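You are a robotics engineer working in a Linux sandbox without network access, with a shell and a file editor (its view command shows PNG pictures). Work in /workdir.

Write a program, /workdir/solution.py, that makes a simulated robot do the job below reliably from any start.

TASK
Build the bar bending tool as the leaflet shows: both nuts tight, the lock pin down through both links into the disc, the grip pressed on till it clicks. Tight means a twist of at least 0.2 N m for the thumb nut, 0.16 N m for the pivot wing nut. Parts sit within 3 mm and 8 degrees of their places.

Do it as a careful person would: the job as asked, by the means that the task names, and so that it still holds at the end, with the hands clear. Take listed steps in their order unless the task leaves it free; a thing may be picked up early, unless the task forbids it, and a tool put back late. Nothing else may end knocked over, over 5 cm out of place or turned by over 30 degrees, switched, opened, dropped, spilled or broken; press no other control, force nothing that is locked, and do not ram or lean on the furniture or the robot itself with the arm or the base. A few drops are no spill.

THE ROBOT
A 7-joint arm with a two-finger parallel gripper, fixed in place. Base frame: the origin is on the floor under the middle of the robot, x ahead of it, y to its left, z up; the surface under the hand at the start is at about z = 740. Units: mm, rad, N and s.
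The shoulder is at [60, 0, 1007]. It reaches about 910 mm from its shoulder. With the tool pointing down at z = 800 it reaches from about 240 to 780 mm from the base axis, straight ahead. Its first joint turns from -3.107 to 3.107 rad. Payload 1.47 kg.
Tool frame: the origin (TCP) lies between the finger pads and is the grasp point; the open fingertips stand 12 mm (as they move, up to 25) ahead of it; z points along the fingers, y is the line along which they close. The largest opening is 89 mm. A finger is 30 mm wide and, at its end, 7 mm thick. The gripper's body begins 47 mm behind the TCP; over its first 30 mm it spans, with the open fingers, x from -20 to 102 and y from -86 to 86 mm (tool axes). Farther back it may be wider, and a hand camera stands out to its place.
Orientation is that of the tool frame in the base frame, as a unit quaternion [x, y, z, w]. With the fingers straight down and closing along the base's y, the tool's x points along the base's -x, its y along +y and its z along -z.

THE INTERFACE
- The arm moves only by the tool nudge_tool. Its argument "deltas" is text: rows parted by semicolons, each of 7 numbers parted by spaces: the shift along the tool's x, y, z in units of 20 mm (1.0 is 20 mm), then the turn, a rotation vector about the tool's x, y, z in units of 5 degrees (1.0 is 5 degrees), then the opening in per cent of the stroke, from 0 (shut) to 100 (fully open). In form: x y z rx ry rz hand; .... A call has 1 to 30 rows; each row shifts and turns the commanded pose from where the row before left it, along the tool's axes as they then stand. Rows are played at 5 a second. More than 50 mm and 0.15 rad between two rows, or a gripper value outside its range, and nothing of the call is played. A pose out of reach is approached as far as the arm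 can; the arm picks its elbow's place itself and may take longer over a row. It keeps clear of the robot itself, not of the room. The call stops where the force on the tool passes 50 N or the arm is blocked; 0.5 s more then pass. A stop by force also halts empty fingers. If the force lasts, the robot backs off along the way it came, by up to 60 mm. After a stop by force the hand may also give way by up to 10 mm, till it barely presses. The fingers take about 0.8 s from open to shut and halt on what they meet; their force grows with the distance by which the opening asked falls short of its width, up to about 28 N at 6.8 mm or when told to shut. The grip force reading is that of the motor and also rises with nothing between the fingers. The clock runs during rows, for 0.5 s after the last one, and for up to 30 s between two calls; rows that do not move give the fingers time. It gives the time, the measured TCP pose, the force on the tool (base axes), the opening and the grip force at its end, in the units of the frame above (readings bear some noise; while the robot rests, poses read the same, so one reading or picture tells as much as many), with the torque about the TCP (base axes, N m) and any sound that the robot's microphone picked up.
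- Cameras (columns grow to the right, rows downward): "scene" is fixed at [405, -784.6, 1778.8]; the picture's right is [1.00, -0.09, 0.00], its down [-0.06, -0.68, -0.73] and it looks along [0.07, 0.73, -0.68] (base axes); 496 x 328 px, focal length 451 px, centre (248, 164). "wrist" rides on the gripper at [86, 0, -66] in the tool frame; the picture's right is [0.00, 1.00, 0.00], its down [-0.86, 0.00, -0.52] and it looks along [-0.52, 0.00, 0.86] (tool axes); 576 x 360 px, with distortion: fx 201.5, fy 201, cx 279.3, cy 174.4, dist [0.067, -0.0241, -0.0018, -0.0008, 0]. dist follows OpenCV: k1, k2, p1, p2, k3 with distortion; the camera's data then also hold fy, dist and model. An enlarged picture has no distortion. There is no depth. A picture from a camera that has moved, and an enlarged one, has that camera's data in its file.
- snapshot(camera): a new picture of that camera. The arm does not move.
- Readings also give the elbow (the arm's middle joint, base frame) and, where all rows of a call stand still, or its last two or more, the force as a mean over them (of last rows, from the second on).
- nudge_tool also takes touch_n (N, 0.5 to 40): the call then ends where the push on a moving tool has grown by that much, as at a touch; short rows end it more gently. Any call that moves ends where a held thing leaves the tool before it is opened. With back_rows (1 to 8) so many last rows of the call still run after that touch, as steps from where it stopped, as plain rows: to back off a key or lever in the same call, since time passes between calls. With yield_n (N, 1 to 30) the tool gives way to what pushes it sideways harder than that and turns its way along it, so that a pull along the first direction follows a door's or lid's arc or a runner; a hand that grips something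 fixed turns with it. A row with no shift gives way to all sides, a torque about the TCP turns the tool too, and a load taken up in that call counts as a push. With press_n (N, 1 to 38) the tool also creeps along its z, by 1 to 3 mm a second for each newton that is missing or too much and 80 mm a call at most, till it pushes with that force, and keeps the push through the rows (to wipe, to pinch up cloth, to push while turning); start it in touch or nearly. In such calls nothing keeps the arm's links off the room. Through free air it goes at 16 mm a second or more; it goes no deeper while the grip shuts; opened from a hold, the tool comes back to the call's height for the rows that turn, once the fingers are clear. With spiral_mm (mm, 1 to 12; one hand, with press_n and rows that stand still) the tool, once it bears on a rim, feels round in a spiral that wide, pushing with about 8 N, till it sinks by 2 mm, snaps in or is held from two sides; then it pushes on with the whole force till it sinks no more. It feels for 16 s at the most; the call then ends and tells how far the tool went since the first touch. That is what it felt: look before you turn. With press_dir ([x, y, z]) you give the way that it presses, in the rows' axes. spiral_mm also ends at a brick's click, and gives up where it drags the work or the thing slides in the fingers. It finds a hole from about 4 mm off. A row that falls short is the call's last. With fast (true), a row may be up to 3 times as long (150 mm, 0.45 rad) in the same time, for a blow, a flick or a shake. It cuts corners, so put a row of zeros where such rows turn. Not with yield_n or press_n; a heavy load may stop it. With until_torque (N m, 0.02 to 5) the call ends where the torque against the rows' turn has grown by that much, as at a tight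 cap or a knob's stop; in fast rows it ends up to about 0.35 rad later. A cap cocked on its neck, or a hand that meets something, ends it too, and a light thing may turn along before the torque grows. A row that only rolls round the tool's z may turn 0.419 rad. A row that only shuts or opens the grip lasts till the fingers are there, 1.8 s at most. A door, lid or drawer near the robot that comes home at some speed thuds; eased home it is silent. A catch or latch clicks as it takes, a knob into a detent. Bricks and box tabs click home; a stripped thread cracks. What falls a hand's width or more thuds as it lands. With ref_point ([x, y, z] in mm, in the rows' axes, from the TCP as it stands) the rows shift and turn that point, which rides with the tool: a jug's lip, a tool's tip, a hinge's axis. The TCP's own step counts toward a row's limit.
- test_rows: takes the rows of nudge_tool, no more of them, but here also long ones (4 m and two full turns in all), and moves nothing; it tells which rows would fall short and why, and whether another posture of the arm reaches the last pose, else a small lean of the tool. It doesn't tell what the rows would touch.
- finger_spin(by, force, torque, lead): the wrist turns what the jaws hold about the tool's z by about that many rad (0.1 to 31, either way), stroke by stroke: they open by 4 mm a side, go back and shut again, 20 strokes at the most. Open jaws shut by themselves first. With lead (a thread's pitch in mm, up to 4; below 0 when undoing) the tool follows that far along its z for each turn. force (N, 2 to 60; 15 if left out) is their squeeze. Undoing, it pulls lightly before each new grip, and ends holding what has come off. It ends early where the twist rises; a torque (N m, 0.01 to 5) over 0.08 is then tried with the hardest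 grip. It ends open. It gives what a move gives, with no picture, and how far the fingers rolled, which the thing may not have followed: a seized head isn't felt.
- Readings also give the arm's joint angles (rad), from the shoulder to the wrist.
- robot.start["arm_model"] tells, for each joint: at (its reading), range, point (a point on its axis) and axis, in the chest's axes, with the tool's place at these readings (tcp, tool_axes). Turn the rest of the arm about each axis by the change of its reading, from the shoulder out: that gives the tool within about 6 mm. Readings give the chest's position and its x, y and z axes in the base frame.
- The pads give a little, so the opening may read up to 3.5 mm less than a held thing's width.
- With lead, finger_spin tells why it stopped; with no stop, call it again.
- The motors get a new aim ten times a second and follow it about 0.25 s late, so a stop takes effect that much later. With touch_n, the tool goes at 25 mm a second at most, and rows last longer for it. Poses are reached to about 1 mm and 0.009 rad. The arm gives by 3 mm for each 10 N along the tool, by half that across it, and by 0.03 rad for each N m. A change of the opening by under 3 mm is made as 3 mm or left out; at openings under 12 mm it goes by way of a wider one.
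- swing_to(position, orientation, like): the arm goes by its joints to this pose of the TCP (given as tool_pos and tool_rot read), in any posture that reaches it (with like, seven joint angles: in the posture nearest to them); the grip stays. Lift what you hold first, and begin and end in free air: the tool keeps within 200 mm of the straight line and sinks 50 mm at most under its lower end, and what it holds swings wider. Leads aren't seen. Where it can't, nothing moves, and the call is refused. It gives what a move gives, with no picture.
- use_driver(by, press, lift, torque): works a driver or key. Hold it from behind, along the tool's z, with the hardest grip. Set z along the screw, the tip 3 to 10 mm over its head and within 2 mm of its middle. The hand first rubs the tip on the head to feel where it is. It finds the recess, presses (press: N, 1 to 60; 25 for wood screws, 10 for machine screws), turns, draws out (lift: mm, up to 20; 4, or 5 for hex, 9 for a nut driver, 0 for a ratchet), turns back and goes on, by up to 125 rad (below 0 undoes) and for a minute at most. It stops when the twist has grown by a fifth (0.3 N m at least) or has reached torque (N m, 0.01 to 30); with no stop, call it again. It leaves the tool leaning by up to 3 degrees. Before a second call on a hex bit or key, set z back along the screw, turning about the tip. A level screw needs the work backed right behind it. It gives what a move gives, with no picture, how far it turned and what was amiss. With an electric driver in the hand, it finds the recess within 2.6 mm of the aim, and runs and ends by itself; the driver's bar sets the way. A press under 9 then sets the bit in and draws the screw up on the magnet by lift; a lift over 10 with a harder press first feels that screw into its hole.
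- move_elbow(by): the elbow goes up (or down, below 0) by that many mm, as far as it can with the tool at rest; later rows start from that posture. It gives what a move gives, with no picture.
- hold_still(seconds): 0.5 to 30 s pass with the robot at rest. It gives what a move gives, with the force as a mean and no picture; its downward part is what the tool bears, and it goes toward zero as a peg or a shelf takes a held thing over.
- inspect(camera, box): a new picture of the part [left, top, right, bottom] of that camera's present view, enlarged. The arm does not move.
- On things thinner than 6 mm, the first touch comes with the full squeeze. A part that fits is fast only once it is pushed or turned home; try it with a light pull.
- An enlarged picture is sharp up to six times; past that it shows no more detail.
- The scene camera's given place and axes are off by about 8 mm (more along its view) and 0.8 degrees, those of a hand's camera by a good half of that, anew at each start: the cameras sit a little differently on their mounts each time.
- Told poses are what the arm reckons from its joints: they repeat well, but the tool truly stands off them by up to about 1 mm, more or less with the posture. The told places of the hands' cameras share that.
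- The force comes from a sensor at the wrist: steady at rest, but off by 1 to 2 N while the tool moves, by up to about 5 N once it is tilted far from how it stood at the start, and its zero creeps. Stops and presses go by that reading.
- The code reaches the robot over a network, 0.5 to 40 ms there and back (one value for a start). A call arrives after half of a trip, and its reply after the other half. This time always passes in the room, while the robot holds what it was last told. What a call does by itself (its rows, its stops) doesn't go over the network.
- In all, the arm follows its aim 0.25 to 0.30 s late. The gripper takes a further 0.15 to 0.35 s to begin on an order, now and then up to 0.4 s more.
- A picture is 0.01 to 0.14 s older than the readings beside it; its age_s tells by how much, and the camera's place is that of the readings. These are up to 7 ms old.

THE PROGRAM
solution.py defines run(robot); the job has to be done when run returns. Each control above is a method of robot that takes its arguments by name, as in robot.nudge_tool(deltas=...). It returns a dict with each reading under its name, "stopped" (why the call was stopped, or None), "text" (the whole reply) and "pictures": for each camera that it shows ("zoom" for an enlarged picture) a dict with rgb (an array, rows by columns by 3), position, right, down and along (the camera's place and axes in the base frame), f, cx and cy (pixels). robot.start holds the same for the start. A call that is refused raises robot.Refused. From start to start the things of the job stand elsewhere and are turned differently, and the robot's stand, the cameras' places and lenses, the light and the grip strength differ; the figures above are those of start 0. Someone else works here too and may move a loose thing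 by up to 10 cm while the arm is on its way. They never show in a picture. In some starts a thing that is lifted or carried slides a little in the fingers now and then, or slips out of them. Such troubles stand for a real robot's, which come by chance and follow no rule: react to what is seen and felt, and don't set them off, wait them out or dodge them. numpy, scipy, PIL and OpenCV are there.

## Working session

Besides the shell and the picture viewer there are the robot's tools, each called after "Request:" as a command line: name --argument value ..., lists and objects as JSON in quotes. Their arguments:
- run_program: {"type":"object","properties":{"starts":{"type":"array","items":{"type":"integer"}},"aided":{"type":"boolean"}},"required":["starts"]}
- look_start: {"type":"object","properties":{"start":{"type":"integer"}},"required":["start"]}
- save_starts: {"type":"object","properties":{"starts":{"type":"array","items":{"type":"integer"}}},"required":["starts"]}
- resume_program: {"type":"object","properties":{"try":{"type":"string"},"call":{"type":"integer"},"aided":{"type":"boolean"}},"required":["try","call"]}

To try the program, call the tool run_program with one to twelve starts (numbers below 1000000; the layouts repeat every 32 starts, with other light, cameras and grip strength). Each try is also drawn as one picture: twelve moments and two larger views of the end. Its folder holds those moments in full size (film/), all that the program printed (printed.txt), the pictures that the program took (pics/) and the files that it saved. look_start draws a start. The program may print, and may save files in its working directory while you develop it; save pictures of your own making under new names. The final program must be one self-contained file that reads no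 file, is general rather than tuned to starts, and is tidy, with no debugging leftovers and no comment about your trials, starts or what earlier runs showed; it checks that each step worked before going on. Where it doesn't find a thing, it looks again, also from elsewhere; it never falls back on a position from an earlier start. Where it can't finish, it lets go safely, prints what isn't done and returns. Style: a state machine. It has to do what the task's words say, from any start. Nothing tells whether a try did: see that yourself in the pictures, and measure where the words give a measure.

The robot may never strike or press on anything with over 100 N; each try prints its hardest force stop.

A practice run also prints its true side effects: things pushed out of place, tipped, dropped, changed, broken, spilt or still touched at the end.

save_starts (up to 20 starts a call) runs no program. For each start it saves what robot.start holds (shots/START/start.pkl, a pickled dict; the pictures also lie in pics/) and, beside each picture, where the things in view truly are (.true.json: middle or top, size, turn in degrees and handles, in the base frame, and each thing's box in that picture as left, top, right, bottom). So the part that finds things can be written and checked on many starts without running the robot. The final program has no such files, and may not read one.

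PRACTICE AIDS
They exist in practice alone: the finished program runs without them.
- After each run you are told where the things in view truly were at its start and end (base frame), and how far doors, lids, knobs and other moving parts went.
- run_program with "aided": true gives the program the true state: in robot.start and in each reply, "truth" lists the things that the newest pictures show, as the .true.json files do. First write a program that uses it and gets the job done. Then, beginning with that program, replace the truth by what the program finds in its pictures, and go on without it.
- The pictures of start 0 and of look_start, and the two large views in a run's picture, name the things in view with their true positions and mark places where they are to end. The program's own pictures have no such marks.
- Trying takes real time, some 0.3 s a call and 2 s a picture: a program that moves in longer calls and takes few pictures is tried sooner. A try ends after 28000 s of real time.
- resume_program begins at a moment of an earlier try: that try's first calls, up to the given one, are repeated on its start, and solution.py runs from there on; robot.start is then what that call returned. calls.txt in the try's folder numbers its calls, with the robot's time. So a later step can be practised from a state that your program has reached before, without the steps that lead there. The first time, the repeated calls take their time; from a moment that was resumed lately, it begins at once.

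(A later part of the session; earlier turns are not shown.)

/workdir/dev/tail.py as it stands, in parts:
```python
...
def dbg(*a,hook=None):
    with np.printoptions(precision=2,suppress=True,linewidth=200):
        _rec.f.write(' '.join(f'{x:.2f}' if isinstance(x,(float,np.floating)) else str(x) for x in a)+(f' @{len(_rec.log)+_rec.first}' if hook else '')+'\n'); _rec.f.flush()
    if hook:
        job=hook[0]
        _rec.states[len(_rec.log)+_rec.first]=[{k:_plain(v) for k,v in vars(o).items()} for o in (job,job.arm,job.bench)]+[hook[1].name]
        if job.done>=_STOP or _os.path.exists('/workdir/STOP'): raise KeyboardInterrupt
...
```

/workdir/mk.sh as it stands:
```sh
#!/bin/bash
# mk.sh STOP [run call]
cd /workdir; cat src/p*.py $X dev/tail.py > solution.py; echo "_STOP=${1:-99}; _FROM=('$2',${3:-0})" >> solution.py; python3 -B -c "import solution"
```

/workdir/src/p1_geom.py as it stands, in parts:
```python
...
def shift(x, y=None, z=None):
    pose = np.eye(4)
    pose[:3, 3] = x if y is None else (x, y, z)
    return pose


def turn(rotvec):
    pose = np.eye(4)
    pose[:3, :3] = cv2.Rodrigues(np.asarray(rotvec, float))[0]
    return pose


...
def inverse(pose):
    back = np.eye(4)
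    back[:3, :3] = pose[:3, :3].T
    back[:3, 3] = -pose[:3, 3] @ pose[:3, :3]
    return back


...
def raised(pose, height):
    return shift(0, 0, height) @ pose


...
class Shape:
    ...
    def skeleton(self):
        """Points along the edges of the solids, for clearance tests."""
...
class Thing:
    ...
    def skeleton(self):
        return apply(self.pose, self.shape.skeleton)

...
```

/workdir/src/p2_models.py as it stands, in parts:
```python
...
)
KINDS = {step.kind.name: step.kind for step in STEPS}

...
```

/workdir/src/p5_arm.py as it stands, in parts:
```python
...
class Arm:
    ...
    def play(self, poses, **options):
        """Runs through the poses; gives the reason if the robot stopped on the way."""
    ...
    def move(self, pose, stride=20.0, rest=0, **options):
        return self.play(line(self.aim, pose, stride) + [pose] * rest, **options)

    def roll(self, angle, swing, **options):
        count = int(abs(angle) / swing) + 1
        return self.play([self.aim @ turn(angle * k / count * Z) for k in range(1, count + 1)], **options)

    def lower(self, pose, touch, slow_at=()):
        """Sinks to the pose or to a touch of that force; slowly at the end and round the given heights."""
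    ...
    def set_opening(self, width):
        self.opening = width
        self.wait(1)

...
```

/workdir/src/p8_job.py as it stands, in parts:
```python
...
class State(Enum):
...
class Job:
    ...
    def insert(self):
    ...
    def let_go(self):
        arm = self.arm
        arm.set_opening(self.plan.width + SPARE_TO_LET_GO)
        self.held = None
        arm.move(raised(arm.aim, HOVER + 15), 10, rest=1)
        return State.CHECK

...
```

```bash
cd /workdir && cat src/p5_arm.py src/p6_bench.py
```

```text
# ---------------------------------------------------------------- clearance and paths

class Setback(Exception):
    """A step did not go as meant."""


class Room:
    """What stands in the way of the hand and of what it holds."""

    def __init__(self, things):
        self.things = list(things)
        self.middles = np.reshape([thing.middle for thing in self.things], (-1, 3))
        self.radii = np.array([thing.shape.radius for thing in self.things])
        self.bodies = [Bodies([thing]) for thing in self.things]
        self.skeletons = [thing.skeleton for thing in self.things]
        self.tall = Bodies([thing for thing in self.things if thing.shape in (LEAFLET, WALL)])

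    def gap(self, mover, enough=25.0):
        """The mover's distance from the nearest thing, counted up to 'enough'."""
        body, points, gap = Bodies([mover]), mover.skeleton, enough
        for k in np.flatnonzero(body.distance(self.middles) < self.radii + enough):
            skeleton = self.skeletons[k]
            near = ((points > skeleton.min(0) - gap) & (points < skeleton.max(0) + gap)).all(1)
            if near.any() or skeleton[:, 2].max() > points[:, 2].min() - gap:
                gap = min(self.bodies[k].distance(points[near]).min(initial=gap), body.distance(skeleton).min())
            if gap < 0:
                break
        return gap

    def hand_gap(self, pose, width, enough=25.0):
        _, wrist, forearm = posture(pose)
        if self.tall.distance(wrist - np.outer((0, 80, 160, 240), forearm)).min() < 80:
            return -1.0
        hand = Thing("hand", hand_shape(round(width)), pose)
        return min(self.gap(hand, enough), self.tall.distance(hand.skeleton).min() - 4)

    def passable(self, poses, width, held=None, margin=10.0):
        return all(self.hand_gap(pose, width, margin) >= margin
                   and (held is None or self.gap(held.at(pose @ held.pose), margin) >= margin) for pose in poses)

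    def route(self, start, end, width, held=None):
        """Tool poses from start to end: up, across as low and straight as is clear, and down."""
        def waypoint(pose, rise, pull):
            twist, tilt = twist_and_tilt(pose)
            spare = np.clip(norm((pose[:3, 3] - SHOULDER)[:2]) - 430, -pull, pull)
            rise = max(min(start[2, 3], end[2, 3]) + rise - pose[2, 3], 0)
            point = pose[:3, 3] + rise * Z - spare * level(azimuth(pose[:3, 3]))
            return [raised(pose, rise)] + [tool_pose(point, np.clip(twist, -2.4, 2.4), tilt * (1 - pull / 300))] * (pull > 0)

        detours = sorted(product((0, 20, 40, 70, 110, 180, 280), (0, 120, 300), (0, 120, 300)), key=lambda d: 3 * d[0] + d[1] + d[2])
        for margin, (rise, pull_start, pull_end) in product((10.0, 1.5), detours):
            corners = waypoint(start, rise, pull_start) + waypoint(end, rise, pull_end)[::-1]
            across = np.array([pose for a, b in zip(corners, corners[1:]) for pose in glide(a, b, 10 + margin)])
            if posture(across)[0][3:].all() and self.passable([*across[::-4], corners[0], *across], width, held, margin):
                corners = [start, *corners, end]
                return [pose for a, b in zip(corners, corners[1:]) if not np.allclose(a, b) for pose in (*glide(a, b), b)]
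        raise Setback("there is no clear way for the hand")


def glide(start, end, stride=32.0):
    """Poses along a straight line, the wrist turning the way that its range allows."""
    (twist0, tilt0), (twist1, tilt1) = twist_and_tilt(start), twist_and_tilt(end)
    way, spin = end[:3, 3] - start[:3, 3], twist1 - twist0 + wrap(azimuth(end[:3, 3]) - azimuth(start[:3, 3]))
    count = int(max(norm(way) / stride, (abs(spin) + norm(tilt1 - tilt0)) / 0.13)) + 1
    upright = turn((twist0 + azimuth(start[:3, 3])) * Z) @ FLIP
    return [shift(start[:3, 3] + share * way) @ turn(tilt0 + share * (tilt1 - tilt0)) @ turn(share * spin * Z) @ upright
            for share in np.arange(1, count + 1) / count]


def line(start, end, stride, swing=0.1):
    """Poses along a straight line, turning the short way."""
    way, rotvec = end[:3, 3] - start[:3, 3], rotvec_of(inverse(start) @ end)
    count = int(max(norm(way) / stride, norm(rotvec) / swing)) + 1
    return [shift(share * way) @ start @ turn(share * rotvec) for share in np.arange(1, count + 1) / count]


# ---------------------------------------------------------------- the arm and its camera

class Arm:
    """Keeps track of the commanded pose, as the robot takes only steps from it."""

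    def __init__(self, robot):
        self.robot = robot
        self.lens = robot.start["pictures"]["wrist"]
        self.correction = np.eye(4)
        self.note(robot.start)
        self.aim, self.opening = self.pose, self.width

    def note(self, reply):
        self.reply = reply
        self.pose = shift(reply["tool_pos"]) @ turn(Rotation.from_quat(reply["tool_rot"]).as_rotvec())
        self.force, self.torque = np.array(reply["contact_force"]), np.array(reply["ft_torque"])
        self.width = reply["width"]

    def play(self, poses, **options):
        """Runs through the poses; gives the reason if the robot stopped on the way."""
        for first in range(0, len(poses), 30):
            path, rows = [self.aim, *poses[first:first + 30]], []
            for last, pose in zip(path, path[1:]):
                step = inverse(last) @ pose
                row = *step[:3, 3] / 20, *rotvec_of(step) / (5 * DEG), np.clip(100 * self.opening / FULL_OPENING, 0, 100)
                rows.append(" ".join(f"{number:.5f}" for number in row))
            self.note(self.robot.nudge_tool(deltas="; ".join(rows), **options))
            self.aim = path[-1]
            if self.reply["stopped"]:
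                passed = [pose for a, b in zip(path, path[1:]) for pose in line(a, b, 0.3, 0.005)]
                self.aim = min(passed, key=lambda pose: norm(((pose - self.pose) * (50, 50, 50, 1)).ravel()))
            self.reckon()
            if self.reply["stopped"]:
                return self.reply["stopped"]
        return None

    def reckon(self):
        """Draws the aim toward the measured pose: a little within the arm's play, and wholly beyond it."""
        give = self.pose[:3, :3] @ (self.force @ self.pose[:3, :3] * (0.15, 0.15, 0.3))
        slip, skew = (self.pose - self.aim)[:3, 3] - give, rotvec_of(inverse(self.aim) @ self.pose)
        self.aim = shift(slip * np.where(abs(slip) > 1.7, 1, 0.2)) @ self.aim @ turn(skew * np.where(abs(skew) > 0.02, 1, 0.2))

    def move(self, pose, stride=20.0, rest=0, **options):
        return self.play(line(self.aim, pose, stride) + [pose] * rest, **options)

    def roll(self, angle, swing, **options):
        count = int(abs(angle) / swing) + 1
        return self.play([self.aim @ turn(angle * k / count * Z) for k in range(1, count + 1)], **options)

    def lower(self, pose, touch, slow_at=()):
        """Sinks to the pose or to a touch of that force; slowly at the end and round the given heights."""
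        height, poses = self.aim[2, 3] - pose[2, 3], []
        while height > 0:
            careful = height < 6 or any(-3 < pose[2, 3] + height - z < 6 for z in slow_at)
            height = max(height - (1.2 if careful else 3.5), 0)
            poses.append(raised(pose, height))
        return self.play(poses, touch_n=touch)

    def wait(self, rows=2):
        self.play([self.aim] * rows)

    def set_opening(self, width):
        self.opening = width
        self.wait(1)

    def travel(self, pose, room, held=None):
        stopped = self.play(room.route(self.aim, pose, max(self.width, self.opening), held))
        if not stopped and abs(np.sin(self.reply["joint angles"][1]) * np.sin(self.reply["joint angles"][2])) > 0.35:
            self.note(self.robot.move_elbow(by=150))
            self.aim = self.pose
            stopped = self.move(pose, rest=1)
        if stopped or norm(self.pose[:3, 3] - pose[:3, 3]) > 5:
            raise Setback(f"the hand did not get to its place ({stopped or 'out of reach'})")

    def picture(self, box=None):
        rows, columns = self.lens["rgb"].shape[:2]
        reply = self.robot.inspect(camera="wrist", box=box or [0, 0, columns, rows])
        fingers = Thing("fingers", hand_shape(round(self.width), False), self.pose)
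        return View(reply["pictures"]["zoom"], self.correction, [fingers])

    def look_at(self, points, margin=8.0):
        """A picture enlarged on the points, with that many mm round them."""
        local = apply(inverse(self.pose @ CAMERA_MOUNT @ self.correction), np.reshape(points, (-1, 3)))
        flat = np.concatenate([local[:, :2] - margin, local[:, :2] + margin]) / np.tile(np.maximum(local[:, 2:], 20), (2, 1))
        square = np.minimum((flat ** 2).sum(1, keepdims=True), 2)
        bent = flat * (1 + self.lens["dist"][0] * square + self.lens["dist"][1] * square ** 2)
        full = np.array(self.lens["rgb"].shape[1::-1])
        pixels = np.clip(bent * self.lens["f"] + (self.lens["cx"], self.lens["cy"]), 0, full)
        size = full * max((np.ptp(pixels, axis=0) / full).max(), 1 / 6)
        corner = np.clip((pixels.min(0) + pixels.max(0) - size) / 2, 0, full - size)
        return self.picture([int(number) for number in (*corner, *corner + size)])

    def go_and_see(self, point, room, distance, slant=np.zeros(3)):
        """Brings the camera over the point, as nearly along Z + slant as reach and room allow."""
        outward, options = level(azimuth(point)), []
        twist_now = twist_and_tilt(self.aim)[0]
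        for twist, lean, sight in product(np.arange(-150, 151, 30) * DEG, (0, 0.25, 0.5), (0.1, 0.25, 0.45)):
            pose = tool_pose(point, twist, lean * np.cross(outward, Z))
            back = pose[:3, :3] @ (np.sin(sight), 0, -np.cos(sight))
            pose[:3, 3] += distance * back - pose[:3, :3] @ CAMERA_MOUNT[:3, 3]
            options.append((norm(back - unit(Z + slant)) + 0.08 * abs(twist - twist_now) + 1.2 * abs(sight - 0.25), pose))
        for _, pose in sorted(options, key=lambda option: option[0]):
            if pose[2, 3] > TABLE_Z + 110 and posture(pose)[0] and room.hand_gap(pose, self.opening) >= 20:
                return self.travel(pose, room)
        raise Setback("no place to look from")


# ---------------------------------------------------------------- what is known of the bench

SURVEY_SPOTS = ((-360, 90), (-360, -90), (-360, -260), (-120, -260), (-120, -90),
                (130, -90), (130, -260), (380, -260), (380, -90), (380, 90))
CALIBRATION_POSES = (((0, 0, 220), 0), ((-40, 45, 150), 0), ((-40, -45, 150), 0), ((0, 0, 160), 2.1), ((0, 0, 160), -2.1))


class Bench:
    """The things on the bench top, as the hand's camera last saw them."""

    def __init__(self, arm):
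        self.arm = arm
        self.base = self.rack = self.leaflet = None
        self.loose, self.strange = [], []
        self.built, self.lever = 0, 0.0

    @property
    def assembly(self):
        return [self.base] + [Thing(step.kind.name, step.kind.shape, self.seat(step)) for step in STEPS[:self.built]]

    @property
    def things(self):
        wall = self.leaflet and Thing("wall", WALL, self.leaflet.pose)
        return [thing for thing in (*self.assembly, self.rack, self.leaflet, wall, *self.loose) if thing]

    def seat(self, step):
        return self.base.pose @ turn(step.on_lever * self.lever * Z) @ shift(step.seat)

    def room(self, without=None):
        return Room(thing for thing in self.things + self.strange if thing is not without)

    def neighbours(self, thing):
        return [other for other in self.things if other is not thing and other.shape is not WALL
                and norm(other.middle - thing.middle) < other.shape.radius + thing.shape.radius + 40]

    def locate(self, name, shape, pattern, height, near, reach):
        """Finds a large thing in the camera's whole view."""
        view = self.arm.picture()
        starts = [Thing(name, shape, pose @ shift(along, 0, 0)) for along, pose in
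                  product(range(-60, 61, 15), find_pattern(view, near, reach, TABLE_Z + height, pattern))]
        thing, support = max((refine([view], start, on_the_level(10, start), reaches=(8, 5, 3, 2)) for start in starts),
                             key=lambda fit: fit[1], default=(None, 0))
        dbg('locate', name, len(starts) // 9, support)
        if support < 0.5:
            raise Setback(f"the {name} was not found")
        return thing

    def find_fixtures(self, near):
        arm = self.arm
        arm.travel(tool_pose(near + 310 * Z, 0, 0.5 * np.cross(level(azimuth(near)), Z)), self.room())
        self.leaflet = self.locate("leaflet", LEAFLET, leaflet_pattern, 0, near, 400)
        self.rack = self.locate("rack", RACK, rack_pattern, 14, near, 550)

    def find_base(self, near):
        self.arm.go_and_see(near, self.room(), 340)
        self.base = self.locate("base", BASE, base_pattern, 16, near, 150)

    def calibrate(self):
        """Finds how the camera truly sits on the hand, from several views of the base."""
        arm, base, views = self.arm, self.base, []
        pivot = base.pose[:3, 3]
        for offset, twist in CALIBRATION_POSES:
            arm.travel(tool_pose(pivot + apply(turn(azimuth(pivot) * Z), offset), twist), self.room())
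            views.append(arm.look_at(pivot + [85 * Z, *(75 * level(angle) + 24 * Z for angle in range(7))]))

        def unpack(numbers):
            return shift(numbers[:3]) @ turn(numbers[3:6]), shift(*numbers[6:8], 0) @ base.pose @ turn(numbers[8] * Z)

        def poses_for(numbers):
            correction, pose = unpack(numbers)
            return [view.pose @ inverse(view.pose @ correction) @ pose for view in views]

        numbers, support = adjust(views, base, poses_for, (5, 5, 6, 0.01, 0.01, 0.01, 8, 8, 0.08),
                                  reaches=(6, 4, 2, 1, 0.5, 0.25, 0.25))
        dbg('calibrate', support, numbers[:3], numbers[3:6] / DEG)
        if support < 0.5:
            raise Setback("the views of the base do not agree")
        correction, base.pose = unpack(numbers)
        arm.correction = arm.correction @ correction

    def refit(self, views, near, held=()):
        """Brings the poses of the base and of its lever up to date; gives how well the views bear them out."""
        base, support = refine(views, self.base, (2, 2, 0, 0, 0, 0.005), [*held, *self.assembly[1:]], axes=shift(near))
        dbg('base', support, (base.pose - self.base.pose)[:2, 3], rotvec_of(inverse(self.base.pose) @ base.pose)[2] / DEG)
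        self.base, parts = base, self.assembly
        for link in [part for part in parts if part.shape is LINK.shape][-1:]:
            others = [*held, *(part for part in parts if part is not link)]
            seen, fit = refine(views, link, (0.2, 0.2, 0, 0, 0, 0.05), others, (4, 2, 1, 0.5, 0.25), link.pose)
            self.lever = heading((inverse(base.pose) @ seen.pose)[:, 0])
            dbg('lever', fit, self.lever / DEG)
            support = min(support, fit)
        return support

    def survey(self, slant=np.zeros(3)):
        for x, y in SURVEY_SPOTS:
            self.visit(apply(self.leaflet.pose, (x, y, 0)), 340, slant)
        for thing in self.strange[:8]:
            if thing in self.strange:
                self.visit(thing.middle, 300, slant)

    def visit(self, point, distance, slant=np.zeros(3)):
        self.arm.go_and_see(point, self.room(), distance, slant)
        self.scan(point)

    def scan(self, point):
        """Brings what is known of the surroundings of a point up to date."""
        view = self.arm.look_at(point, 0.42 * norm((self.arm.pose @ CAMERA_MOUNT)[:3, 3] - point))
        covered = silhouette(view, [*view.blinds, self.leaflet], 8).astype(np.uint8)

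        def share_in_sight(thing):
            pixels = view.pixels(thing.skeleton)
            return (view.holds(pixels, 5) & (sample(covered, pixels) == 0)).mean()

        self.strange = [thing for thing in self.strange if share_in_sight(thing) < 1]
        if share_in_sight(self.rack) > 0.6:
            self.rack, support = refine([view], self.rack, on_the_level(5, self.rack), self.neighbours(self.rack), (5, 3, 1.5, 0.8))
            dbg('rack', support)
        for part in [part for part in self.loose if share_in_sight(part) > 0.9]:
            seen, support = refine([view], part, on_the_level(2, part), self.neighbours(part), (2, 1))
            dbg('  still', part.name, support, norm(seen.middle - part.middle))
            if support < 0.25 or norm(seen.middle - part.middle) > 3:
                self.loose.remove(part)
        for hole in RACK.prisms[1:]:
            pin = Thing(STOP_PIN.name, STOP_PIN.shape, self.rack.pose @ hole.place @ shift(-hole.half * Z))
            if share_in_sight(pin) == 1 and all(norm(part.middle - pin.middle) > 15 for part in self.loose):
                pin, pin.score = refine([view], pin, on_the_level(1, pin), self.neighbours(pin), (1.5, 0.8))
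                dbg('  pin', hole.place[0, 3], pin.score)
                self.loose += [pin] * (pin.score > 0.4)
        for blob in find_blobs(view, self.things):
            x, y, _ = apply(inverse(self.leaflet.pose), blob.middle)
            if not (-540 < x < 560 and -380 < y < 190) or blob.share_under(self.loose) > 0.5:
                continue
            mark = Thing("unknown thing", Shape(block("black", *blob.size[::-1], 0, 30)),
                         shift(*blob.middle[:2], TABLE_Z) @ turn(blob.heading * Z))
            part = blob.whole and identify(blob, self.arm.look_at(blob.ground, 22), KINDS.values(), self.neighbours(mark))
            if part and part.score > 0.36:
                self.loose.append(part)
            else:
                self.strange.append(mark)
        bodies = Bodies(self.loose)
        self.strange = [thing for thing in self.strange if bodies.distance(thing.middle[None])[0] > 15]
```

```bash
cd /workdir && cat src/p7_plan.py src/p8_job.py
```

```text
# ---------------------------------------------------------------- choosing a grasp

HOVER = 45.0
SPARE_TO_TAKE, SPARE_TO_LET_GO = 10.0, 6.0


@dataclass
class Plan:
    """The part as it lies and as it is to be put down, and the tool's pose in the part's frame."""
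    part: Thing
    goal: np.ndarray
    grasp: np.ndarray
    width: float
    cost: float


def alike_poses(kind, pose):
    spins = [UPRIGHT] if kind.folds else [turn(angle * DEG * Z) for angle in range(0, 360, 15)]
    return np.array([pose @ twin @ spin for twin in kind.twins for spin in spins])


@lru_cache(maxsize=None)
def grasps(kind, centred):
    """Tool poses in the part's frame, each with its width and cost; 'centred' keeps those along the part's axis."""
    found = []
    for hold, pitch, aside in product(kind.holds, range(0, 360, 15), (0, -6, 6, -11, 11)):
        if centred and (pitch or aside or hold.cost):
            continue
        fingers = apply(turn(pitch * DEG * hold.across), X if hold.across[2] else -Z)
        middle = frame(hold.points.mean(0), hold.across, fingers) @ shift(aside, 0, 0)
        x, _, z = apply(inverse(middle), hold.points).T
        extent = np.ptp(hold.points[:, 1 if hold.across[2] else 2])
        for tip in np.arange(-extent / 2, max(extent, 14), np.clip(extent / 8, 0.75, 2.5)):
            touching = (abs(x) < 14) & (z < tip - 1.5) & (z > tip - 36)
            if touching.any() and np.ptp(hold.points[touching, 1 if hold.across[2] else 2]) >= max(3, 0.3 * extent):
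                cost = hold.cost + (x[touching].mean() / 10) ** 2 + abs(aside) / 20 + 4 * max(0.8 - touching.mean(), 0)
                cost += 0.02 * abs(tip - z.max() - 3)
                found.append((middle @ shift(0, 0, tip - fingertip(hold.width)), hold.width, cost))
    return found


def strain(tools, width):
    """How awkward tool poses are; infinite where the arm cannot take them or hover over them."""
    tilt = np.arccos(np.clip(-tools[:, 2, 2], -1, 1))
    outward = (tools[:, :3, 0] * unit((tools[:, :3, 3] - SHOULDER) * (1, 1, 0))).sum(1)
    lowest = tools[:, 2, 3] + fingertip(width) * tools[:, 2, 2] - 15 * abs(tools[:, 2, 0])
    usable = (tilt < 62 * DEG) & (abs(tools[:, 2, 1]) < 0.1) & (lowest > TABLE_Z + 0.5)
    if usable.any():
        usable[usable] = posture(np.array([tools[usable], raised(tools[usable], HOVER + 15)]))[0].all(0)
    return np.where(usable, 4 * tilt + 0.25 * (1 - outward) ** 2, np.inf)


def roomiest(tools, strains, room, width, limit):
    """The cost and index of the best tool pose, counting its clearance as well."""
    best = limit, None
    for k in np.argsort(strains):
        if strains[k] >= best[0]:
            break
        gap = room.hand_gap(raised(tools[k], 4), width, 10)
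        cost = strains[k] + 10 / max(gap, 0.1) - 1
        if gap > 1.5 and cost < best[0] and room.hand_gap(tools[k], width, 1) > 0.3:
            best = cost, k
    return best


def plan_transfer(part, goals, room, centred=False, limit=14.0):
    """The easiest way to take the part and put it down in one of the goal poses, or None."""
    kind, options, plan = KINDS[part.name], [], None
    starts, ends = alike_poses(kind, part.pose), np.concatenate([alike_poses(kind, goal) for goal in goals])
    for grasp, width, cost in grasps(kind, centred):
        taking = strain(starts @ grasp, width)
        if taking.min() < np.inf:
            putting = strain(ends @ grasp, width)
            options.append((cost + taking.min() + putting.min(), cost, grasp, width, taking, putting))
    itself = Room([part.at(UPRIGHT)])
    for least, cost, grasp, width, taking, putting in sorted(options, key=lambda option: option[0]):
        if least >= limit - 0.3:
            break
        if itself.gap(Thing("hand", hand_shape(round(width + SPARE_TO_TAKE)), grasp), 4) < 3:
            continue
        first, start = roomiest(starts @ grasp, taking, room, width + SPARE_TO_TAKE, limit - cost - putting.min())
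        if start is not None:
            second, end = roomiest(ends @ grasp, putting, room, width + SPARE_TO_LET_GO, limit - cost - first)
            if end is not None:
                limit = cost + first + second
                plan = Plan(part.at(starts[start]), ends[end], grasp, width, limit)
    return plan


# ---------------------------------------------------------------- the job

class State(Enum):
    SET_UP = auto()
    CHOOSE = auto()
    TAKE = auto()
    ALIGN = auto()
    INSERT = auto()
    TIGHTEN = auto()
    LET_GO = auto()
    CHECK = auto()
    RECOVER = auto()
    FINISH = auto()
    END = auto()


class Job:
    """One method for each state; it does that state's work and gives the next state."""

    def __init__(self, robot):
        self.robot = robot
        self.arm = Arm(robot)
        self.bench = Bench(self.arm)
        self.plan = self.held = None

    @property
    def done(self):
        return self.bench.built

    @property
    def step(self):
        return STEPS[self.done]

    def run(self, state=State.SET_UP):
        while state is not State.END:
            dbg('==', state.name, self.done, self.step.kind.name if self.done < len(STEPS) else '', hook=(self, state))
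            state = getattr(self, state.name.lower())()

    def set_up(self):
        arm, bench = self.arm, self.bench
        arm.opening = 0
        arm.move(raised(arm.aim, max(TABLE_Z + 310 - arm.aim[2, 3], 0)))
        near = find_pattern(View(self.robot.start["pictures"]["scene"]), (400, 0), 700, TABLE_Z + 16, base_pattern)[0][:3, 3]
        bench.find_fixtures(near)
        bench.find_base(near)
        bench.calibrate()
        bench.find_fixtures(near)
        bench.survey()
        return State.CHOOSE

    def choose(self):
        bench, step = self.bench, self.step
        parts = [part for part in bench.loose if part.name == step.kind.name]
        part = max(parts, key=lambda part: part.score)
        bench.loose.remove(part)
        self.arm.opening = 0
        bench.visit(part.middle, 260)
        part = min((p for p in bench.loose if p.name == step.kind.name), key=lambda p: norm(p.middle - part.middle))
        self.plan = plan_transfer(part, [bench.seat(step)], bench.room(part), step.torque > 0)
        self.part = part
        self.fit = inverse(bench.seat(step)) @ self.plan.goal
        dbg('plan', self.plan.cost, self.plan.grasp[:3, 3], self.plan.grasp[:3, 2])
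        return State.TAKE

    def take(self):
        arm, bench, plan = self.arm, self.bench, self.plan
        arm.opening = plan.width + SPARE_TO_TAKE
        arm.travel(raised(plan.part.pose @ plan.grasp, HOVER), bench.room(self.part))
        others = bench.neighbours(self.part)
        part, support = refine([arm.look_at(plan.part.skeleton)], plan.part, on_the_level(2, plan.part), others)
        dbg('hover', support, part.middle - plan.part.middle)
        if support < 0.3:
            raise Setback(f"the {part.name} is not where it was")
        tool = part.pose @ plan.grasp
        arm.lower(tool, 5)
        if arm.pose[2, 3] > tool[2, 3] + 2.5:
            raise Setback(f"the fingers met something beside the {part.name}")
        arm.set_opening(0)
        if not -4 < arm.width - plan.width < 1.5:
            raise Setback(f"the fingers did not close on the {part.name}")
        bench.loose.remove(self.part)
        self.held = part.at(inverse(arm.pose) @ part.pose)
        dbg('held - plan', self.held.middle - part.at(inverse(plan.grasp)).middle)
        self.see_held()
        arm.move(raised(arm.aim, HOVER), 10, rest=1)
        self.see_held()
        return State.ALIGN

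    def see_held(self):
        arm = self.arm
        part = self.held.at(arm.pose @ self.held.pose)
        view = arm.look_at(part.skeleton, 10)
        axes = arm.pose @ shift(0, 0, fingertip(arm.width) - 10)
        seen, support = refine([view], part, (2, 1, 2, 0.01, 0.05, 0.01), axes=axes)
        dbg('in hand', support, (seen.middle - part.middle) @ arm.pose[:3, :3], rotvec_of(inverse(arm.pose) @ seen.pose @ inverse(self.held.pose)) / DEG)
        return view, seen

    def align(self):
        arm, bench, step = self.arm, self.bench, self.step
        goal = bench.seat(step) @ self.fit
        room = bench.room()
        arm.travel(raised(goal @ inverse(self.held.pose), max(step.entries[0] + 14, HOVER)), room, self.held)
        arm.move(raised(goal @ inverse(self.held.pose), step.entries[0] + 10), rest=1)
        view, part = self.see_held()
        self.held = part.at(inverse(arm.pose) @ part.pose)
        bench.refit([view, arm.look_at(goal[:3, 3], 70)], goal[:3, 3], [part])
        return State.INSERT

    def insert(self):
        arm, bench, step = self.arm, self.bench, self.step
        tool = bench.seat(step) @ self.fit @ inverse(self.held.pose)
        arm.move(raised(tool, step.entries[0] + 4), 10)
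        enough = step.entries[0] - 0.5 if step.torque else 1.2
        for _ in range(8):
            before = arm.pose[2, 3]
            stopped = arm.lower(raised(tool, -1.5), 8, [tool[2, 3] + entry for entry in step.entries])
            dbg('insert', bool(stopped), (arm.pose - tool)[:3, 3])
            if arm.pose[2, 3] - tool[2, 3] < enough:
                break
            if before - arm.pose[2, 3] < 1:
                arm.play([arm.aim] * 3, press_n=12, spiral_mm=3, press_dir=list(-arm.aim[2, :3]))
                arm.aim = arm.pose
                dbg('spiral', (arm.pose - tool)[:3, 3])
                if before - arm.pose[2, 3] < 2:
                    break
        return State.TIGHTEN if step.torque else State.LET_GO

    def tighten(self):
        arm, step = self.arm, self.step
        seat = self.bench.seat(step) @ inverse(self.held.pose)
        stroke = np.pi if step.kind.folds else 5.0
        for k in range(30):
            left = arm.pose[2, 3] - seat[2, 3]
            dbg('nut', left)
            if arm.roll(min(2.6 + twist_and_tilt(arm.aim)[0], 5), 0.35 if left > 3 else 0.1, press_n=4, until_torque=0.06):
                for _ in range(20):
                    arm.roll(0.02, 0.1)
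                    if abs(arm.torque[2]) > 1.4 * step.torque:
                        return State.LET_GO
            arm.set_opening(2 * step.kind.shape.skeleton[:, 0].max() + 9)
            arm.roll(-stroke, 0.4)
            arm.set_opening(0)
        return State.LET_GO

    def let_go(self):
        arm = self.arm
        arm.set_opening(self.plan.width + SPARE_TO_LET_GO)
        self.held = None
        arm.move(raised(arm.aim, HOVER + 15), 10, rest=1)
        return State.CHECK

    def check(self):
        arm, bench, step = self.arm, self.bench, self.step
        part = Thing(step.kind.name, step.kind.shape, bench.seat(step))
        seen, support = refine([arm.look_at(part.skeleton, 10)], part, (0.5, 0.5, 3, 0, 0, 0.05), bench.assembly)
        dbg('check', support, seen.middle - part.middle, rotvec_of(inverse(part.pose) @ seen.pose)[2] / DEG)
        bench.built += 1
        return State.CHOOSE if self.done < len(STEPS) else State.END


def run(robot):
    Job(robot).run()
```

```bash
cd /workdir && ls runs | tail -30; cat dev/x1.py; cat dev/off.py; tail -40 runs/015_start3/trace.txt | cut -c1-260
```

```text
002_start7
003_start5
003_start7
003_start9
004_start0
005_start7
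006_start7
007_start7
008_start2
008_start7
009_start0
009_start11
010_start1
010_start2
011_start1
011_start10
011_start3
011_start4
011_start5
011_start6
011_start7
011_start8
011_start9
012_start3
013_start3
014_start3
015_start3
def _ins(self):
    arm, bench, step = self.arm, self.bench, self.step
    tool = bench.seat(step) @ self.fit @ inverse(self.held.pose)
    def height(guess):
        part = Thing(step.kind.name, step.kind.shape, bench.seat(step))
        v=arm.look_at(part.skeleton, 18)
        seen, s = max((refine([v], part.at(raised(part.pose,h)), (0.2, 0.2, 3, 0, 0, 0), bench.assembly) for h in (0,3,6,9,12)),key=lambda f:f[1])
        dbg('H',guess,s,seen.middle-part.middle,'tool',arm.pose[2,3]-tool[2,3])
    arm.move(raised(tool, 15), 10,rest=1)
    arm.play([raised(tool,h) for h in np.arange(14.6,4,-.4)],touch_n=3); arm.wait(2); height('touch')
    arm.play([arm.aim]*4,press_n=4); arm.aim=arm.pose; height('press')
    arm.set_opening(35); height('released')
    total=0
    for k in range(12):
        arm.roll(-2.5-arm.reply['joint angles'][6],.4); arm.set_opening(0)
        j=arm.reply['joint angles'][6]
        st=arm.roll(5,.25,until_torque=.14); total+=arm.reply['joint angles'][6]-j
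        if st:
            for _ in range(12):
                arm.roll(.03,.1)
                if abs(arm.torque[2])>.3: break
        arm.set_opening(35); height(total)
        arm.move(raised(arm.aim,-1))
        if st: break
    return State.END
Job.insert=_ins
"""offline helpers"""
import pickle, glob, sys, json, numpy as np, cv2, time
sys.path.insert(0,'/workdir/dev')
from util import sheet
for f in sorted(glob.glob('/workdir/src/p*.py')): exec(compile(open(f).read(),f,'exec'),globals())
np.set_printoptions(precision=2,suppress=True,linewidth=200)
def dbg(*a): print(*[f'{x:.2f}' if isinstance(x,(float,np.floating)) else x for x in a])
def loadrun(run):
    d=glob.glob(f'/workdir/runs/{run}')[0]
    start,log=pickle.load(open(d+'/log.pkl','rb'))
    pics=[None]; last=start
    files=sorted([f for f in glob.glob(d+'/pics/*.png') if not f.split('/')[-1].startswith('000_')],key=lambda f:int(f.split('/')[-1].split('_')[0]))
    files=files[len(files)-sum(len(r['pictures']) for _,_,r in log if not isinstance(r,str)):]
    for i,(name,k,r) in enumerate(log):
        if isinstance(r,str): continue
        if 'tool_pos' in r: last=r
        for cam,p in r['pictures'].items():
            p=dict(p); p['file']=files[len(pics)-1]; p['last']=last; p['call']=i+1; p['truth']=r.get('truth'); p['camera']=k.get('camera')
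            pics.append(p)
    return start,log,pics
def rgb(p): return cv2.imread(p['file'])[...,::-1].copy()
def toolpose(r): return shift(r['tool_pos'])@turn(Rotation.from_quat(r['tool_rot']).as_rotvec())
def view(p,corr=np.eye(4)):
    r=p['last']
    v=View({**p,'rgb':rgb(p)},corr,[Thing('fingers',hand_shape(round(r['width']),False),toolpose(r))]); v.tool=toolpose(r)
    return v
def overlay(v,things,others=(),up=1,im=None,col=(0,255,0)):
    im=cv2.resize(v.rgb,None,fx=up,fy=up,interpolation=cv2.INTER_CUBIC) if im is None else im
    for t in things:
        tr=Trace(v,t,[o for o in others if o is not t])
        for u in tr.pixels(t.pose)*up:
            x,y=int(u[0]),int(u[1])
            if 0<=x<im.shape[1] and 0<=y<im.shape[0]: im[y,x]=col
    return im
PAL={'red':(255,0,0),'brass':(255,200,0),'green':(0,200,0),'blue':(0,80,255),'black':(0,0,0),'steel':(255,255,255)}
def paint(v):
    m=colour_masks(v); im=v.rgb.copy()
    for k,c in PAL.items(): im[m[k]]=c
    return im
def loadworld(run):
    things,corr=pickle.load(open(f'/workdir/runs/{run}/world.pkl','rb'))
    shapes={**{k:v.shape for k,v in KINDS.items()},'base':BASE,'rack':RACK,'leaflet':LEAFLET,'wall':WALL}
    return [Thing(n,shapes[n],p,s) for n,p,s in things],corr
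H 14.86 0.70 [-0.09  0.12  4.29] tool 3.20
   177 t236.0 nudge_ n1  p[398.9,121.9,817.2] F[0.2,-0.2,-0.5] T[0.06,0.03,0.0] w35.7/0.1 j7 2.484 
   178 t239.1 nudge_ n13  p[399.2,121.6,817.4] F[0.3,-0.4,0.1] T[0.07,0.04,-0.01] w35.7/0.1 j7 -2.454 
   179 t240.3 nudge_ n1  p[398.9,121.5,817.3] F[0.1,-0.7,0.0] T[0.08,0.03,-0.01] w27.3/28.1 j7 -2.449 
   180 t245.8 nudge_ n21 {until_torque: 0.14} p[398.8,122.0,816.2] F[1.9,0.4,-3.3] T[0.02,0.01,-0.03] w27.3/28.5 j7 2.515 
   181 t248.1 nudge_ n1  p[398.6,121.6,816.9] F[0.0,0.0,0.0] T[0.02,0.0,0.0] w35.3/0.0 j7 2.513 
   182 pic 14
H 19.82 0.66 [-0.1   0.11  3.34] tool 2.40
   183 t249.0 nudge_ n1  p[398.8,121.8,815.8] F[0.5,-0.5,0.2] T[0.08,0.07,0.0] w35.3/0.0 j7 2.515 
   184 t252.2 nudge_ n13  p[398.9,121.1,816.0] F[0.3,-0.2,-0.6] T[0.04,0.06,-0.01] w35.3/0.0 j7 -2.471 
   185 t253.3 nudge_ n1  p[399.0,121.3,816.2] F[0.5,0.4,-0.1] T[0.06,0.04,0.01] w26.9/27.6 j7 -2.47 
   186 t258.9 nudge_ n21 {until_torque: 0.14} p[399.0,122.0,815.2] F[1.4,0.1,-0.6] T[0.09,0.03,-0.03] w26.9/27.8 j7 2.506 
   187 t260.8 nudge_ n1  p[398.9,121.4,815.9] F[0.5,-0.5,-0.3] T[0.09,0.08,-0.01] w34.9/0.1 j7 2.505 
   188 pic 15
H 24.80 0.72 [-0.05  0.08  2.58] tool 1.40
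   189 t261.7 nudge_ n1  p[398.9,121.3,814.9] F[0.5,-0.4,-0.4] T[0.06,0.07,0.0] w34.9/0.1 j7 2.505 
   190 t264.8 nudge_ n13  p[398.5,121.5,814.6] F[0.4,-0.5,-0.3] T[0.09,0.05,-0.01] w34.9/0.1 j7 -2.464 
   191 t266.2 nudge_ n1  p[398.4,121.6,814.7] F[0.2,-1.1,0.1] T[0.08,0.08,0.01] w27.3/27.8 j7 -2.463 
   192 t271.8 nudge_ n21 {until_torque: 0.14} p[398.7,121.4,813.9] F[1.6,0.2,-3.1] T[0.09,0.0,-0.03] w27.3/28.1 j7 2.494 
   193 t273.5 nudge_ n1  p[398.8,121.5,815.2] F[0.2,-0.2,-0.5] T[0.05,0.05,-0.01] w34.9/0.0 j7 2.492 
   194 pic 16
H 29.75 0.71 [-0.09  0.07  1.34] tool 0.70
   195 t274.4 nudge_ n1  p[399.2,121.5,814.1] F[0.2,-0.1,-0.1] T[0.02,0.04,-0.01] w34.9/0.1 j7 2.494 
   196 t277.5 nudge_ n13  p[398.9,121.3,814.1] F[0.4,-0.5,-0.3] T[0.09,0.06,-0.01] w34.9/0.0 j7 -2.475 
   197 t278.7 nudge_ n1  p[398.8,121.5,814.0] F[0.3,0.2,-0.2] T[0.08,0.06,0.02] w27.3/28.1 j7 -2.473 
   198 t284.4 nudge_ n21 {until_torque: 0.14} p[398.7,121.5,813.1] F[1.9,0.4,-3.4] T[0.06,0.03,-0.03] w27.3/28.2 j7 2.512 
   199 t286.3 nudge_ n1  p[399.2,120.9,814.2] F[0.2,-0.3,-0.2] T[0.07,0.03,0.0] w35.3/0.1 j7 2.508 
   200 pic 17
H 34.74 0.68 [-0.1   0.1   0.49] tool -0.30
   201 t287.2 nudge_ n1  p[398.5,122.0,813.3] F[0.0,-0.4,0.0] T[0.07,0.0,0.0] w35.3/0.1 j7 2.512 
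   202 t290.3 nudge_ n13  p[398.5,121.5,813.4] F[0.2,-0.1,0.0] T[0.04,0.03,-0.01] w35.3/0.1 j7 -2.47 
   203 t291.7 nudge_ n1  p[398.7,121.6,813.4] F[0.5,-0.2,0.2] T[0.07,0.06,0.01] w26.9/27.9 j7 -2.47 
   204 t294.9 nudge_ n21 {until_torque: 0.14} p[399.2,121.6,812.7] F[1.6,-0.1,-0.4] T[-0.05,-0.01,-0.29] w26.5/28.4 j7 0.326 stopped in row 14: the torque grew by the amount asked; the commanded pose is now the measured one
   205 t295.7 nudge_ n1  p[399.1,121.6,812.7] F[0.6,-1.1,0.0] T[0.07,0.02,0.28] w26.5/28.2 j7 0.333 
   206 t296.4 nudge_ n1  p[399.0,121.6,812.7] F[0.4,-0.8,-0.2] T[0.14,0.03,0.36] w26.5/27.8 j7 0.363 
   207 t297.6 nudge_ n1  p[399.0,121.5,812.7] F[0.1,-0.5,-0.2] T[0.09,0.01,-0.01] w35.7/0.1 j7 0.372 
   208 pic 18
H 37.53 0.68 [-0.03  0.03  0.65] tool -1.80
   209 t298.5 nudge_ n1  p[398.8,121.4,811.6] F[0.4,-0.4,-0.3] T[0.07,0.07,0.0] w35.7/0.0 j7 0.372 
real 154.22 cpu 1.53 pics 18
```

View /workdir/start0/pics/000_scene.png

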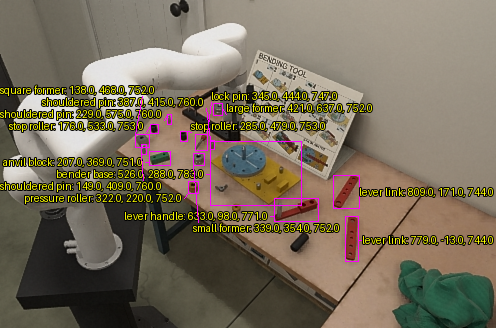

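```bash
cd /workdir && python3 - <<'E'
import re
s=open('src/p8_job.py').read()
a=s.index("    def insert(self):"); b=s.index("    def let_go(self):")
s=s[:a]+'''    def insert(self):
        arm, bench, step = self.arm, self.bench, self.step
        tool = bench.seat(step) @ self.fit @ inverse(self.held.pose)
        arm.move(raised(tool, step.entries[0] + 3), 10)
        if step.torque:
            return State.THREAD
        for _ in range(8):
            before = arm.pose[2, 3]
            stopped = arm.lower(raised(tool, -1.5), 8, [tool[2, 3] + entry for entry in step.entries])
            dbg('insert', bool(stopped), (arm.pose - tool)[:3, 3])
            if arm.pose[2, 3] - tool[2, 3] < 1.2:
                break
            if before - arm.pose[2, 3] < 1:
                arm.press(12, spiral_mm=3)
                dbg('spiral', (arm.pose - tool)[:3, 3])
                if before - arm.pose[2, 3] < 2:
                    break
        return State.LET_GO

    def thread(self):
        """Sets the nut lightly on the start of its thread."""
        arm, step = self.arm, self.step
        tool = self.bench.seat(step) @ self.fit @ inverse(self.held.pose)
        arm.move(raised(tool, 3), 0.4, touch_n=3)
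        dbg('touch', (arm.pose - tool)[:3, 3])
        arm.press(4)
        dbg('thread', (arm.pose - tool)[:3, 3])
        return State.TIGHTEN

    def tighten(self):
        """Runs the nut down stroke by stroke, and draws it up till the wrist feels the twist."""
        arm, step = self.arm, self.step
        seat = self.bench.seat(step)
        lowest = (seat @ inverse(self.held.pose))[2, 3]
        stroke = np.pi if step.kind.folds else 5.0
        for _ in range(int(75 / stroke)):
            left = arm.aim[2, 3] - lowest
            dbg('nut', left)
            if arm.roll(2.5 - arm.last_joint, 0.25, until_torque=0.14):
                for _ in range(12):
                    arm.roll(0.02, 0.1)
                    if abs(arm.torque[2]) > 1.4 * step.torque:
                        return State.LET_GO
            arm.set_opening(2 * step.kind.shape.skeleton[:, 0].max() + 9)
            arm.roll(-stroke, 0.4, sink=min(PITCH * stroke / (2 * np.pi), left))
            arm.set_opening(0)
        return State.LET_GO

'''+s[b:]
s=s.replace("    TIGHTEN = auto()","    THREAD = auto()\n    TIGHTEN = auto()")
open('src/p8_job.py','w').write(s)
s=open('src/p5_arm.py').read()
s=s.replace('''    def roll(self, angle, swing, **options):
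        count = int(abs(angle) / swing) + 1
        return self.play([self.aim @ turn(angle * k / count * Z) for k in range(1, count + 1)], **options)
''','''    def roll(self, angle, swing, sink=0.0, **options):
        shares = np.linspace(0, 1, int(abs(angle) / swing) + 2)[1:]
        return self.play([self.aim @ shift(share * sink * Z) @ turn(share * angle * Z) for share in shares], **options)

    def press(self, force, rows=4, **options):
        """Pushes straight down with that force."""
        self.play([self.aim] * rows, press_n=force, press_dir=list(-self.aim[2, :3]), **options)
        self.aim = self.pose
''')
s=s.replace('''        self.width = reply["width"]
''','''        self.width, self.last_joint = reply["width"], reply["joint angles"][6]
''')
open('src/p5_arm.py','w').write(s)
s=open('src/p2_models.py').read()
s=s.replace("KINDS = {","PITCH = 1.25\nKINDS = {")
open('src/p2_models.py','w').write(s)
E
./mk.sh 8 012_start3 137; grep '==' runs/012_start3/trace.txt | tail -12
```

```text
== TAKE 2 anvil block @116
== ALIGN 2 anvil block @125
== INSERT 2 anvil block @129
== LET_GO 2 anvil block @134
== CHECK 2 anvil block @136
== CHOOSE 3 thumb nut @137
== TAKE 3 thumb nut @140
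== ALIGN 3 thumb nut @148
== INSERT 3 thumb nut @152
== TIGHTEN 3 thumb nut @156
== LET_GO 3 thumb nut @164
== CHECK 3 thumb nut @166
```

Request:
resume_program --try "012_start3" --call 137

```text
start 3: the program ran to its end; ended at 389 s after 124 calls; force stops 0; side effects: none; picture: runs/016_start3/film.png
truly, at the start (base frame, mm): bender base middle [452.0, 42.0, 783.0], turned -88.0 degrees; anvil block middle [456.0, 303.0, 751.0], turned 108.0 degrees; plain stop pin middle [544.0, 433.0, 771.0], turned -93.0 degrees; plain stop pin middle [542.0, 394.0, 771.0], turned -93.0 degrees; stop roller middle [416.0, 231.0, 753.0], turned -176.0 degrees; stop roller middle [380.0, 463.0, 753.0], turned 53.0 degrees; lever link middle [329.0, -371.0, 744.0], turned -158.0 degrees; lever link middle [329.0, -78.0, 744.0], turned -89.0 degrees; large former middle [721.0, 307.0, 752.0], turned -59.0 degrees; shouldered pin middle [713.0, 425.0, 760.0], turned 43.0 degrees; shouldered pin middle [498.0, 491.0, 760.0], turned -65.0 degrees; shouldered pin middle [273.0, 37.0, 760.0], turned 12.0 degrees; pressure roller middle [275.0, 308.0, 752.0], turned -122.0 degrees; lever handle middle [397.0, -229.0, 771.0], turned 41.0 degrees; thrust washer middle [327.0, 446.0, 744.0], turned 106.0 degrees; lock pin middle [436.0, 431.0, 747.0], turned -173.0 degrees
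truly, at the end (base frame, mm): bender base middle [452.0, 42.0, 783.0], turned -88.0 degrees; anvil block middle [399.0, 104.0, 775.0], turned 91.0 degrees; plain stop pin middle [410.0, 52.0, 775.0], turned -133.0 degrees; plain stop pin middle [489.0, 138.0, 775.0], turned -133.0 degrees; stop roller middle [410.0, 52.0, 777.0], turned 84.0 degrees; stop roller middle [489.0, 137.0, 777.0], turned 10.0 degrees; lever link middle [329.0, -371.0, 744.0], turned -158.0 degrees; lever link middle [329.0, -78.0, 744.0], turned -89.0 degrees; shouldered pin middle [713.0, 425.0, 760.0], turned 43.0 degrees; shouldered pin middle [273.0, 37.0, 760.0], turned 12.0 degrees; pressure roller middle [275.0, 308.0, 752.0], turned -122.0 degrees; lever handle middle [397.0, -229.0, 771.0], turned 41.0 degrees; thrust washer middle [327.0, 446.0, 744.0], turned 106.0 degrees; small former middle [508.0, -25.0, 760.0], turned -59.0 degrees; square former middle [401.0, -30.0, 760.0], turned -88.0 degrees; thumb nut middle [398.0, 121.0, 794.0], turned 135.0 degrees
```

```bash
cd /workdir; grep -v '^   ' runs/016_start3/trace.txt | grep -v '^  ' | cut -c1-200; grep -B1 -A6 'torque grew' runs/016_start3/trace.txt | cut -c1-200
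```

```text
== CHOOSE 3 thumb nut @137
rack 0.85
plan 0.29 [ 0.    0.   28.22] [ 0.  0. -1.]
== TAKE 3 thumb nut @140
hover 0.83 [-0.41  0.08  0.  ]
held - plan [ 0.07 -0.09  0.38]
in hand 0.79 [-0.17  0.33  0.25] [-0.04  0.09  0.  ]
in hand 0.80 [-0.23  0.09  0.47] [-0.05  0.04  0.  ]
== ALIGN 3 thumb nut @147
in hand 0.77 [-0.58  0.28  0.1 ] [-0.02  0.26  0.  ]
base 0.67 [ 0.22 -0.06] -0.04
== INSERT 3 thumb nut @151
== THREAD 3 thumb nut @152
touch [-0.64 -0.64  7.2 ]
thread [-0.64 -0.64  7.2 ]
== TIGHTEN 3 thumb nut @154
nut 7.20
nut 3.74
nut 2.83
nut 1.57
nut 0.23
nut -0.24
nut 0.10
nut -0.15
== LET_GO 3 thumb nut @184
== CHECK 3 thumb nut @186
check 0.67 [-0.16 -0.05 -0.21] 0.00
== CHOOSE 4 plain stop pin @187
rack 0.77
plan 0.02 [ 0.    0.   48.86] [ 0.  0. -1.]
== TAKE 4 plain stop pin @189
hover 0.79 [-0.36  0.02  0.  ]
held - plan [-0.17 -0.09  0.44]
in hand 0.56 [-0.25  0.57  0.24] [-0.   -0.34 -0.  ]
in hand 0.69 [-0.32  0.84  0.25] [ 0.17  0.26 -0.  ]
== ALIGN 4 plain stop pin @196
in hand 0.68 [-0.06  0.71  0.28] [ 0.19  0.22 -0.  ]
base 0.65 [-0.39 -0.01] -0.01
== INSERT 4 plain stop pin @200
insert False [-0.16  0.31 -0.37]
== LET_GO 4 plain stop pin @202
== CHECK 4 plain stop pin @204
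check 0.93 [-0.06  0.38 -0.11] -0.00
== CHOOSE 5 plain stop pin @205
rack 0.80
plan 0.68 [ 0.    0.   48.86] [ 0.  0. -1.]
== TAKE 5 plain stop pin @207
hover 0.85 [-0.02  0.26  0.  ]
held - plan [0.45 0.11 0.34]
in hand 0.54 [-0.38  0.67  0.03] [ 0.04 -0.38  0.  ]
in hand 0.69 [-0.12  0.76  0.39] [0.27 0.15 0.  ]
== ALIGN 5 plain stop pin @214
in hand 0.68 [-0.04  0.47  0.32] [0.25 0.34 0.  ]
base 0.77 [0.03 0.09] -0.05
== INSERT 5 plain stop pin @218
insert False [ 0.29  0.02 -0.33]
== LET_GO 5 plain stop pin @220
== CHECK 5 plain stop pin @222
check 0.91 [ 0.05 -0.08 -0.56] -0.00
== CHOOSE 6 stop roller @223
plan 0.39 [ 0.    0.   29.41] [ 0.  0. -1.]
== TAKE 6 stop roller @226
hover 0.67 [-0.55 -0.11  0.  ]
held - plan [-0.01 -0.46  0.19]
in hand 0.70 [ 0.51  0.77 -0.56] [0.04 0.03 0.  ]
in hand 0.72 [ 0.38  0.81 -0.32] [ 0.05 -0.21  0.  ]
== ALIGN 6 stop roller @233
in hand 0.76 [ 0.89  0.8  -0.46] [ 0.07 -0.21  0.  ]
base 0.63 [ 0.06 -0.07] 0.10
== INSERT 6 stop roller @237
insert False [-0.04  0.13  0.56]
== LET_GO 6 stop roller @239
== CHECK 6 stop roller @241
check 0.74 [-0.01  0.12  0.27] -0.00
== CHOOSE 7 stop roller @242
plan 0.58 [ 0.    0.   -3.91] [-0.  0.  1.]
== TAKE 7 stop roller @245
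hover 0.79 [-0.53  0.13  0.  ]
held - plan [ 0.18 -0.39  0.19]
in hand 0.78 [ 0.51  0.63 -0.42] [ 0.03 -0.23  0.  ]
in hand 0.72 [ 0.36  1.13 -0.27] [ 0.01 -0.46  0.  ]
== ALIGN 7 stop roller @252
in hand 0.67 [ 1.09  0.36 -0.03] [-0.02 -0.31  0.  ]
base 0.74 [-0.35 -0.12] -0.03
== INSERT 7 stop roller @256
insert False [ 0.3  -0.3  -0.16]
== LET_GO 7 stop roller @258
== CHECK 7 stop roller @260
check 0.71 [0.24 0.14 0.03] 0.00
== CHOOSE 8 lever link @261
real 220.23 cpu 5.76 pics 38
nut -0.15
   183 t283.9 nudge_ n20 {until_torque: 0.14} p[398.8,121.0,813.5] F[-0.5,-0.8,-0.6] T[0.03,0.1,-0.07] w26.9/27.5 j7 1.459 stopped in row 18: the torque grew by the amount asked; the commanded pose is
   184 t284.7 nudge_ n1  p[398.8,121.0,813.5] F[0.1,-0.9,-0.4] T[0.03,0.05,0.38] w26.9/28.2 j7 1.466 
== LET_GO 3 thumb nut @184
   185 t285.8 nudge_ n1  p[398.9,121.0,813.5] F[0.0,-0.1,0.1] T[0.02,0.0,-0.01] w31.9/0.1 j7 1.478 
   186 t288.0 nudge_ n8  p[398.6,121.3,873.7] F[0.3,-0.6,-0.4] T[0.11,0.04,-0.01] w31.9/0.1 j7 1.443 
== CHECK 3 thumb nut @186
   187 pic 8
```

```bash
cd /workdir && sed -n '/== THREAD/,/nut 2.83/p' runs/016_start3/trace.txt | cut -c1-250; ./mk.sh 18 016_start3 261
```

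```text
== THREAD 3 thumb nut @152
   153 t197.4 nudge_ n30 {touch_n: 3} p[398.2,120.9,821.9] F[0.0,-0.2,-0.4] T[0.04,0.05,-0.01] w27.3/28.3 j7 -1.293 stopped in row 20 TOUCH
touch [-0.64 -0.64  7.2 ]
   154 t198.8 nudge_ n4 {press_n: 4} p[398.2,120.9,821.9] F[-2.1,-0.8,4.5] T[0.03,0.07,0.01] w27.3/28.1 j7 -1.293 
thread [-0.64 -0.64  7.2 ]
== TIGHTEN 3 thumb nut @154
nut 7.20
   155 t202.5 nudge_ n16 {until_torque: 0.14} p[398.5,121.6,820.9] F[-0.8,-1.1,2.1] T[0.06,0.03,0.02] w27.3/27.3 j7 2.468 
   156 t203.7 nudge_ n1  p[398.5,121.6,819.9] F[0.3,-0.5,-0.4] T[0.09,0.05,0.0] w34.9/0.1 j7 2.47 
   157 t207.1 nudge_ n13  p[398.4,121.5,818.3] F[0.1,-0.4,-0.5] T[0.08,0.04,0.0] w34.9/0.0 j7 -2.487 
   158 t208.2 nudge_ n1  p[398.2,121.5,818.3] F[0.3,0.7,-0.2] T[0.06,0.02,-0.01] w27.3/27.6 j7 -2.487 
nut 3.74
   159 t213.6 nudge_ n20 {until_torque: 0.14} p[398.3,121.3,817.5] F[1.4,-0.1,-3.2] T[0.1,-0.01,-0.03] w27.3/28.1 j7 2.461 
   160 t215.8 nudge_ n1  p[398.3,121.1,818.4] F[0.1,-0.1,-0.2] T[0.04,0.02,-0.01] w35.3/0.0 j7 2.461 
   161 t219.0 nudge_ n13  p[398.7,121.0,817.5] F[0.4,-0.2,-0.4] T[0.06,0.06,0.0] w35.3/0.1 j7 -2.494 
   162 t220.2 nudge_ n1  p[398.8,121.2,817.6] F[0.4,-0.2,-0.3] T[0.07,0.05,0.01] w26.9/27.7 j7 -2.492 
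nut 2.83
```

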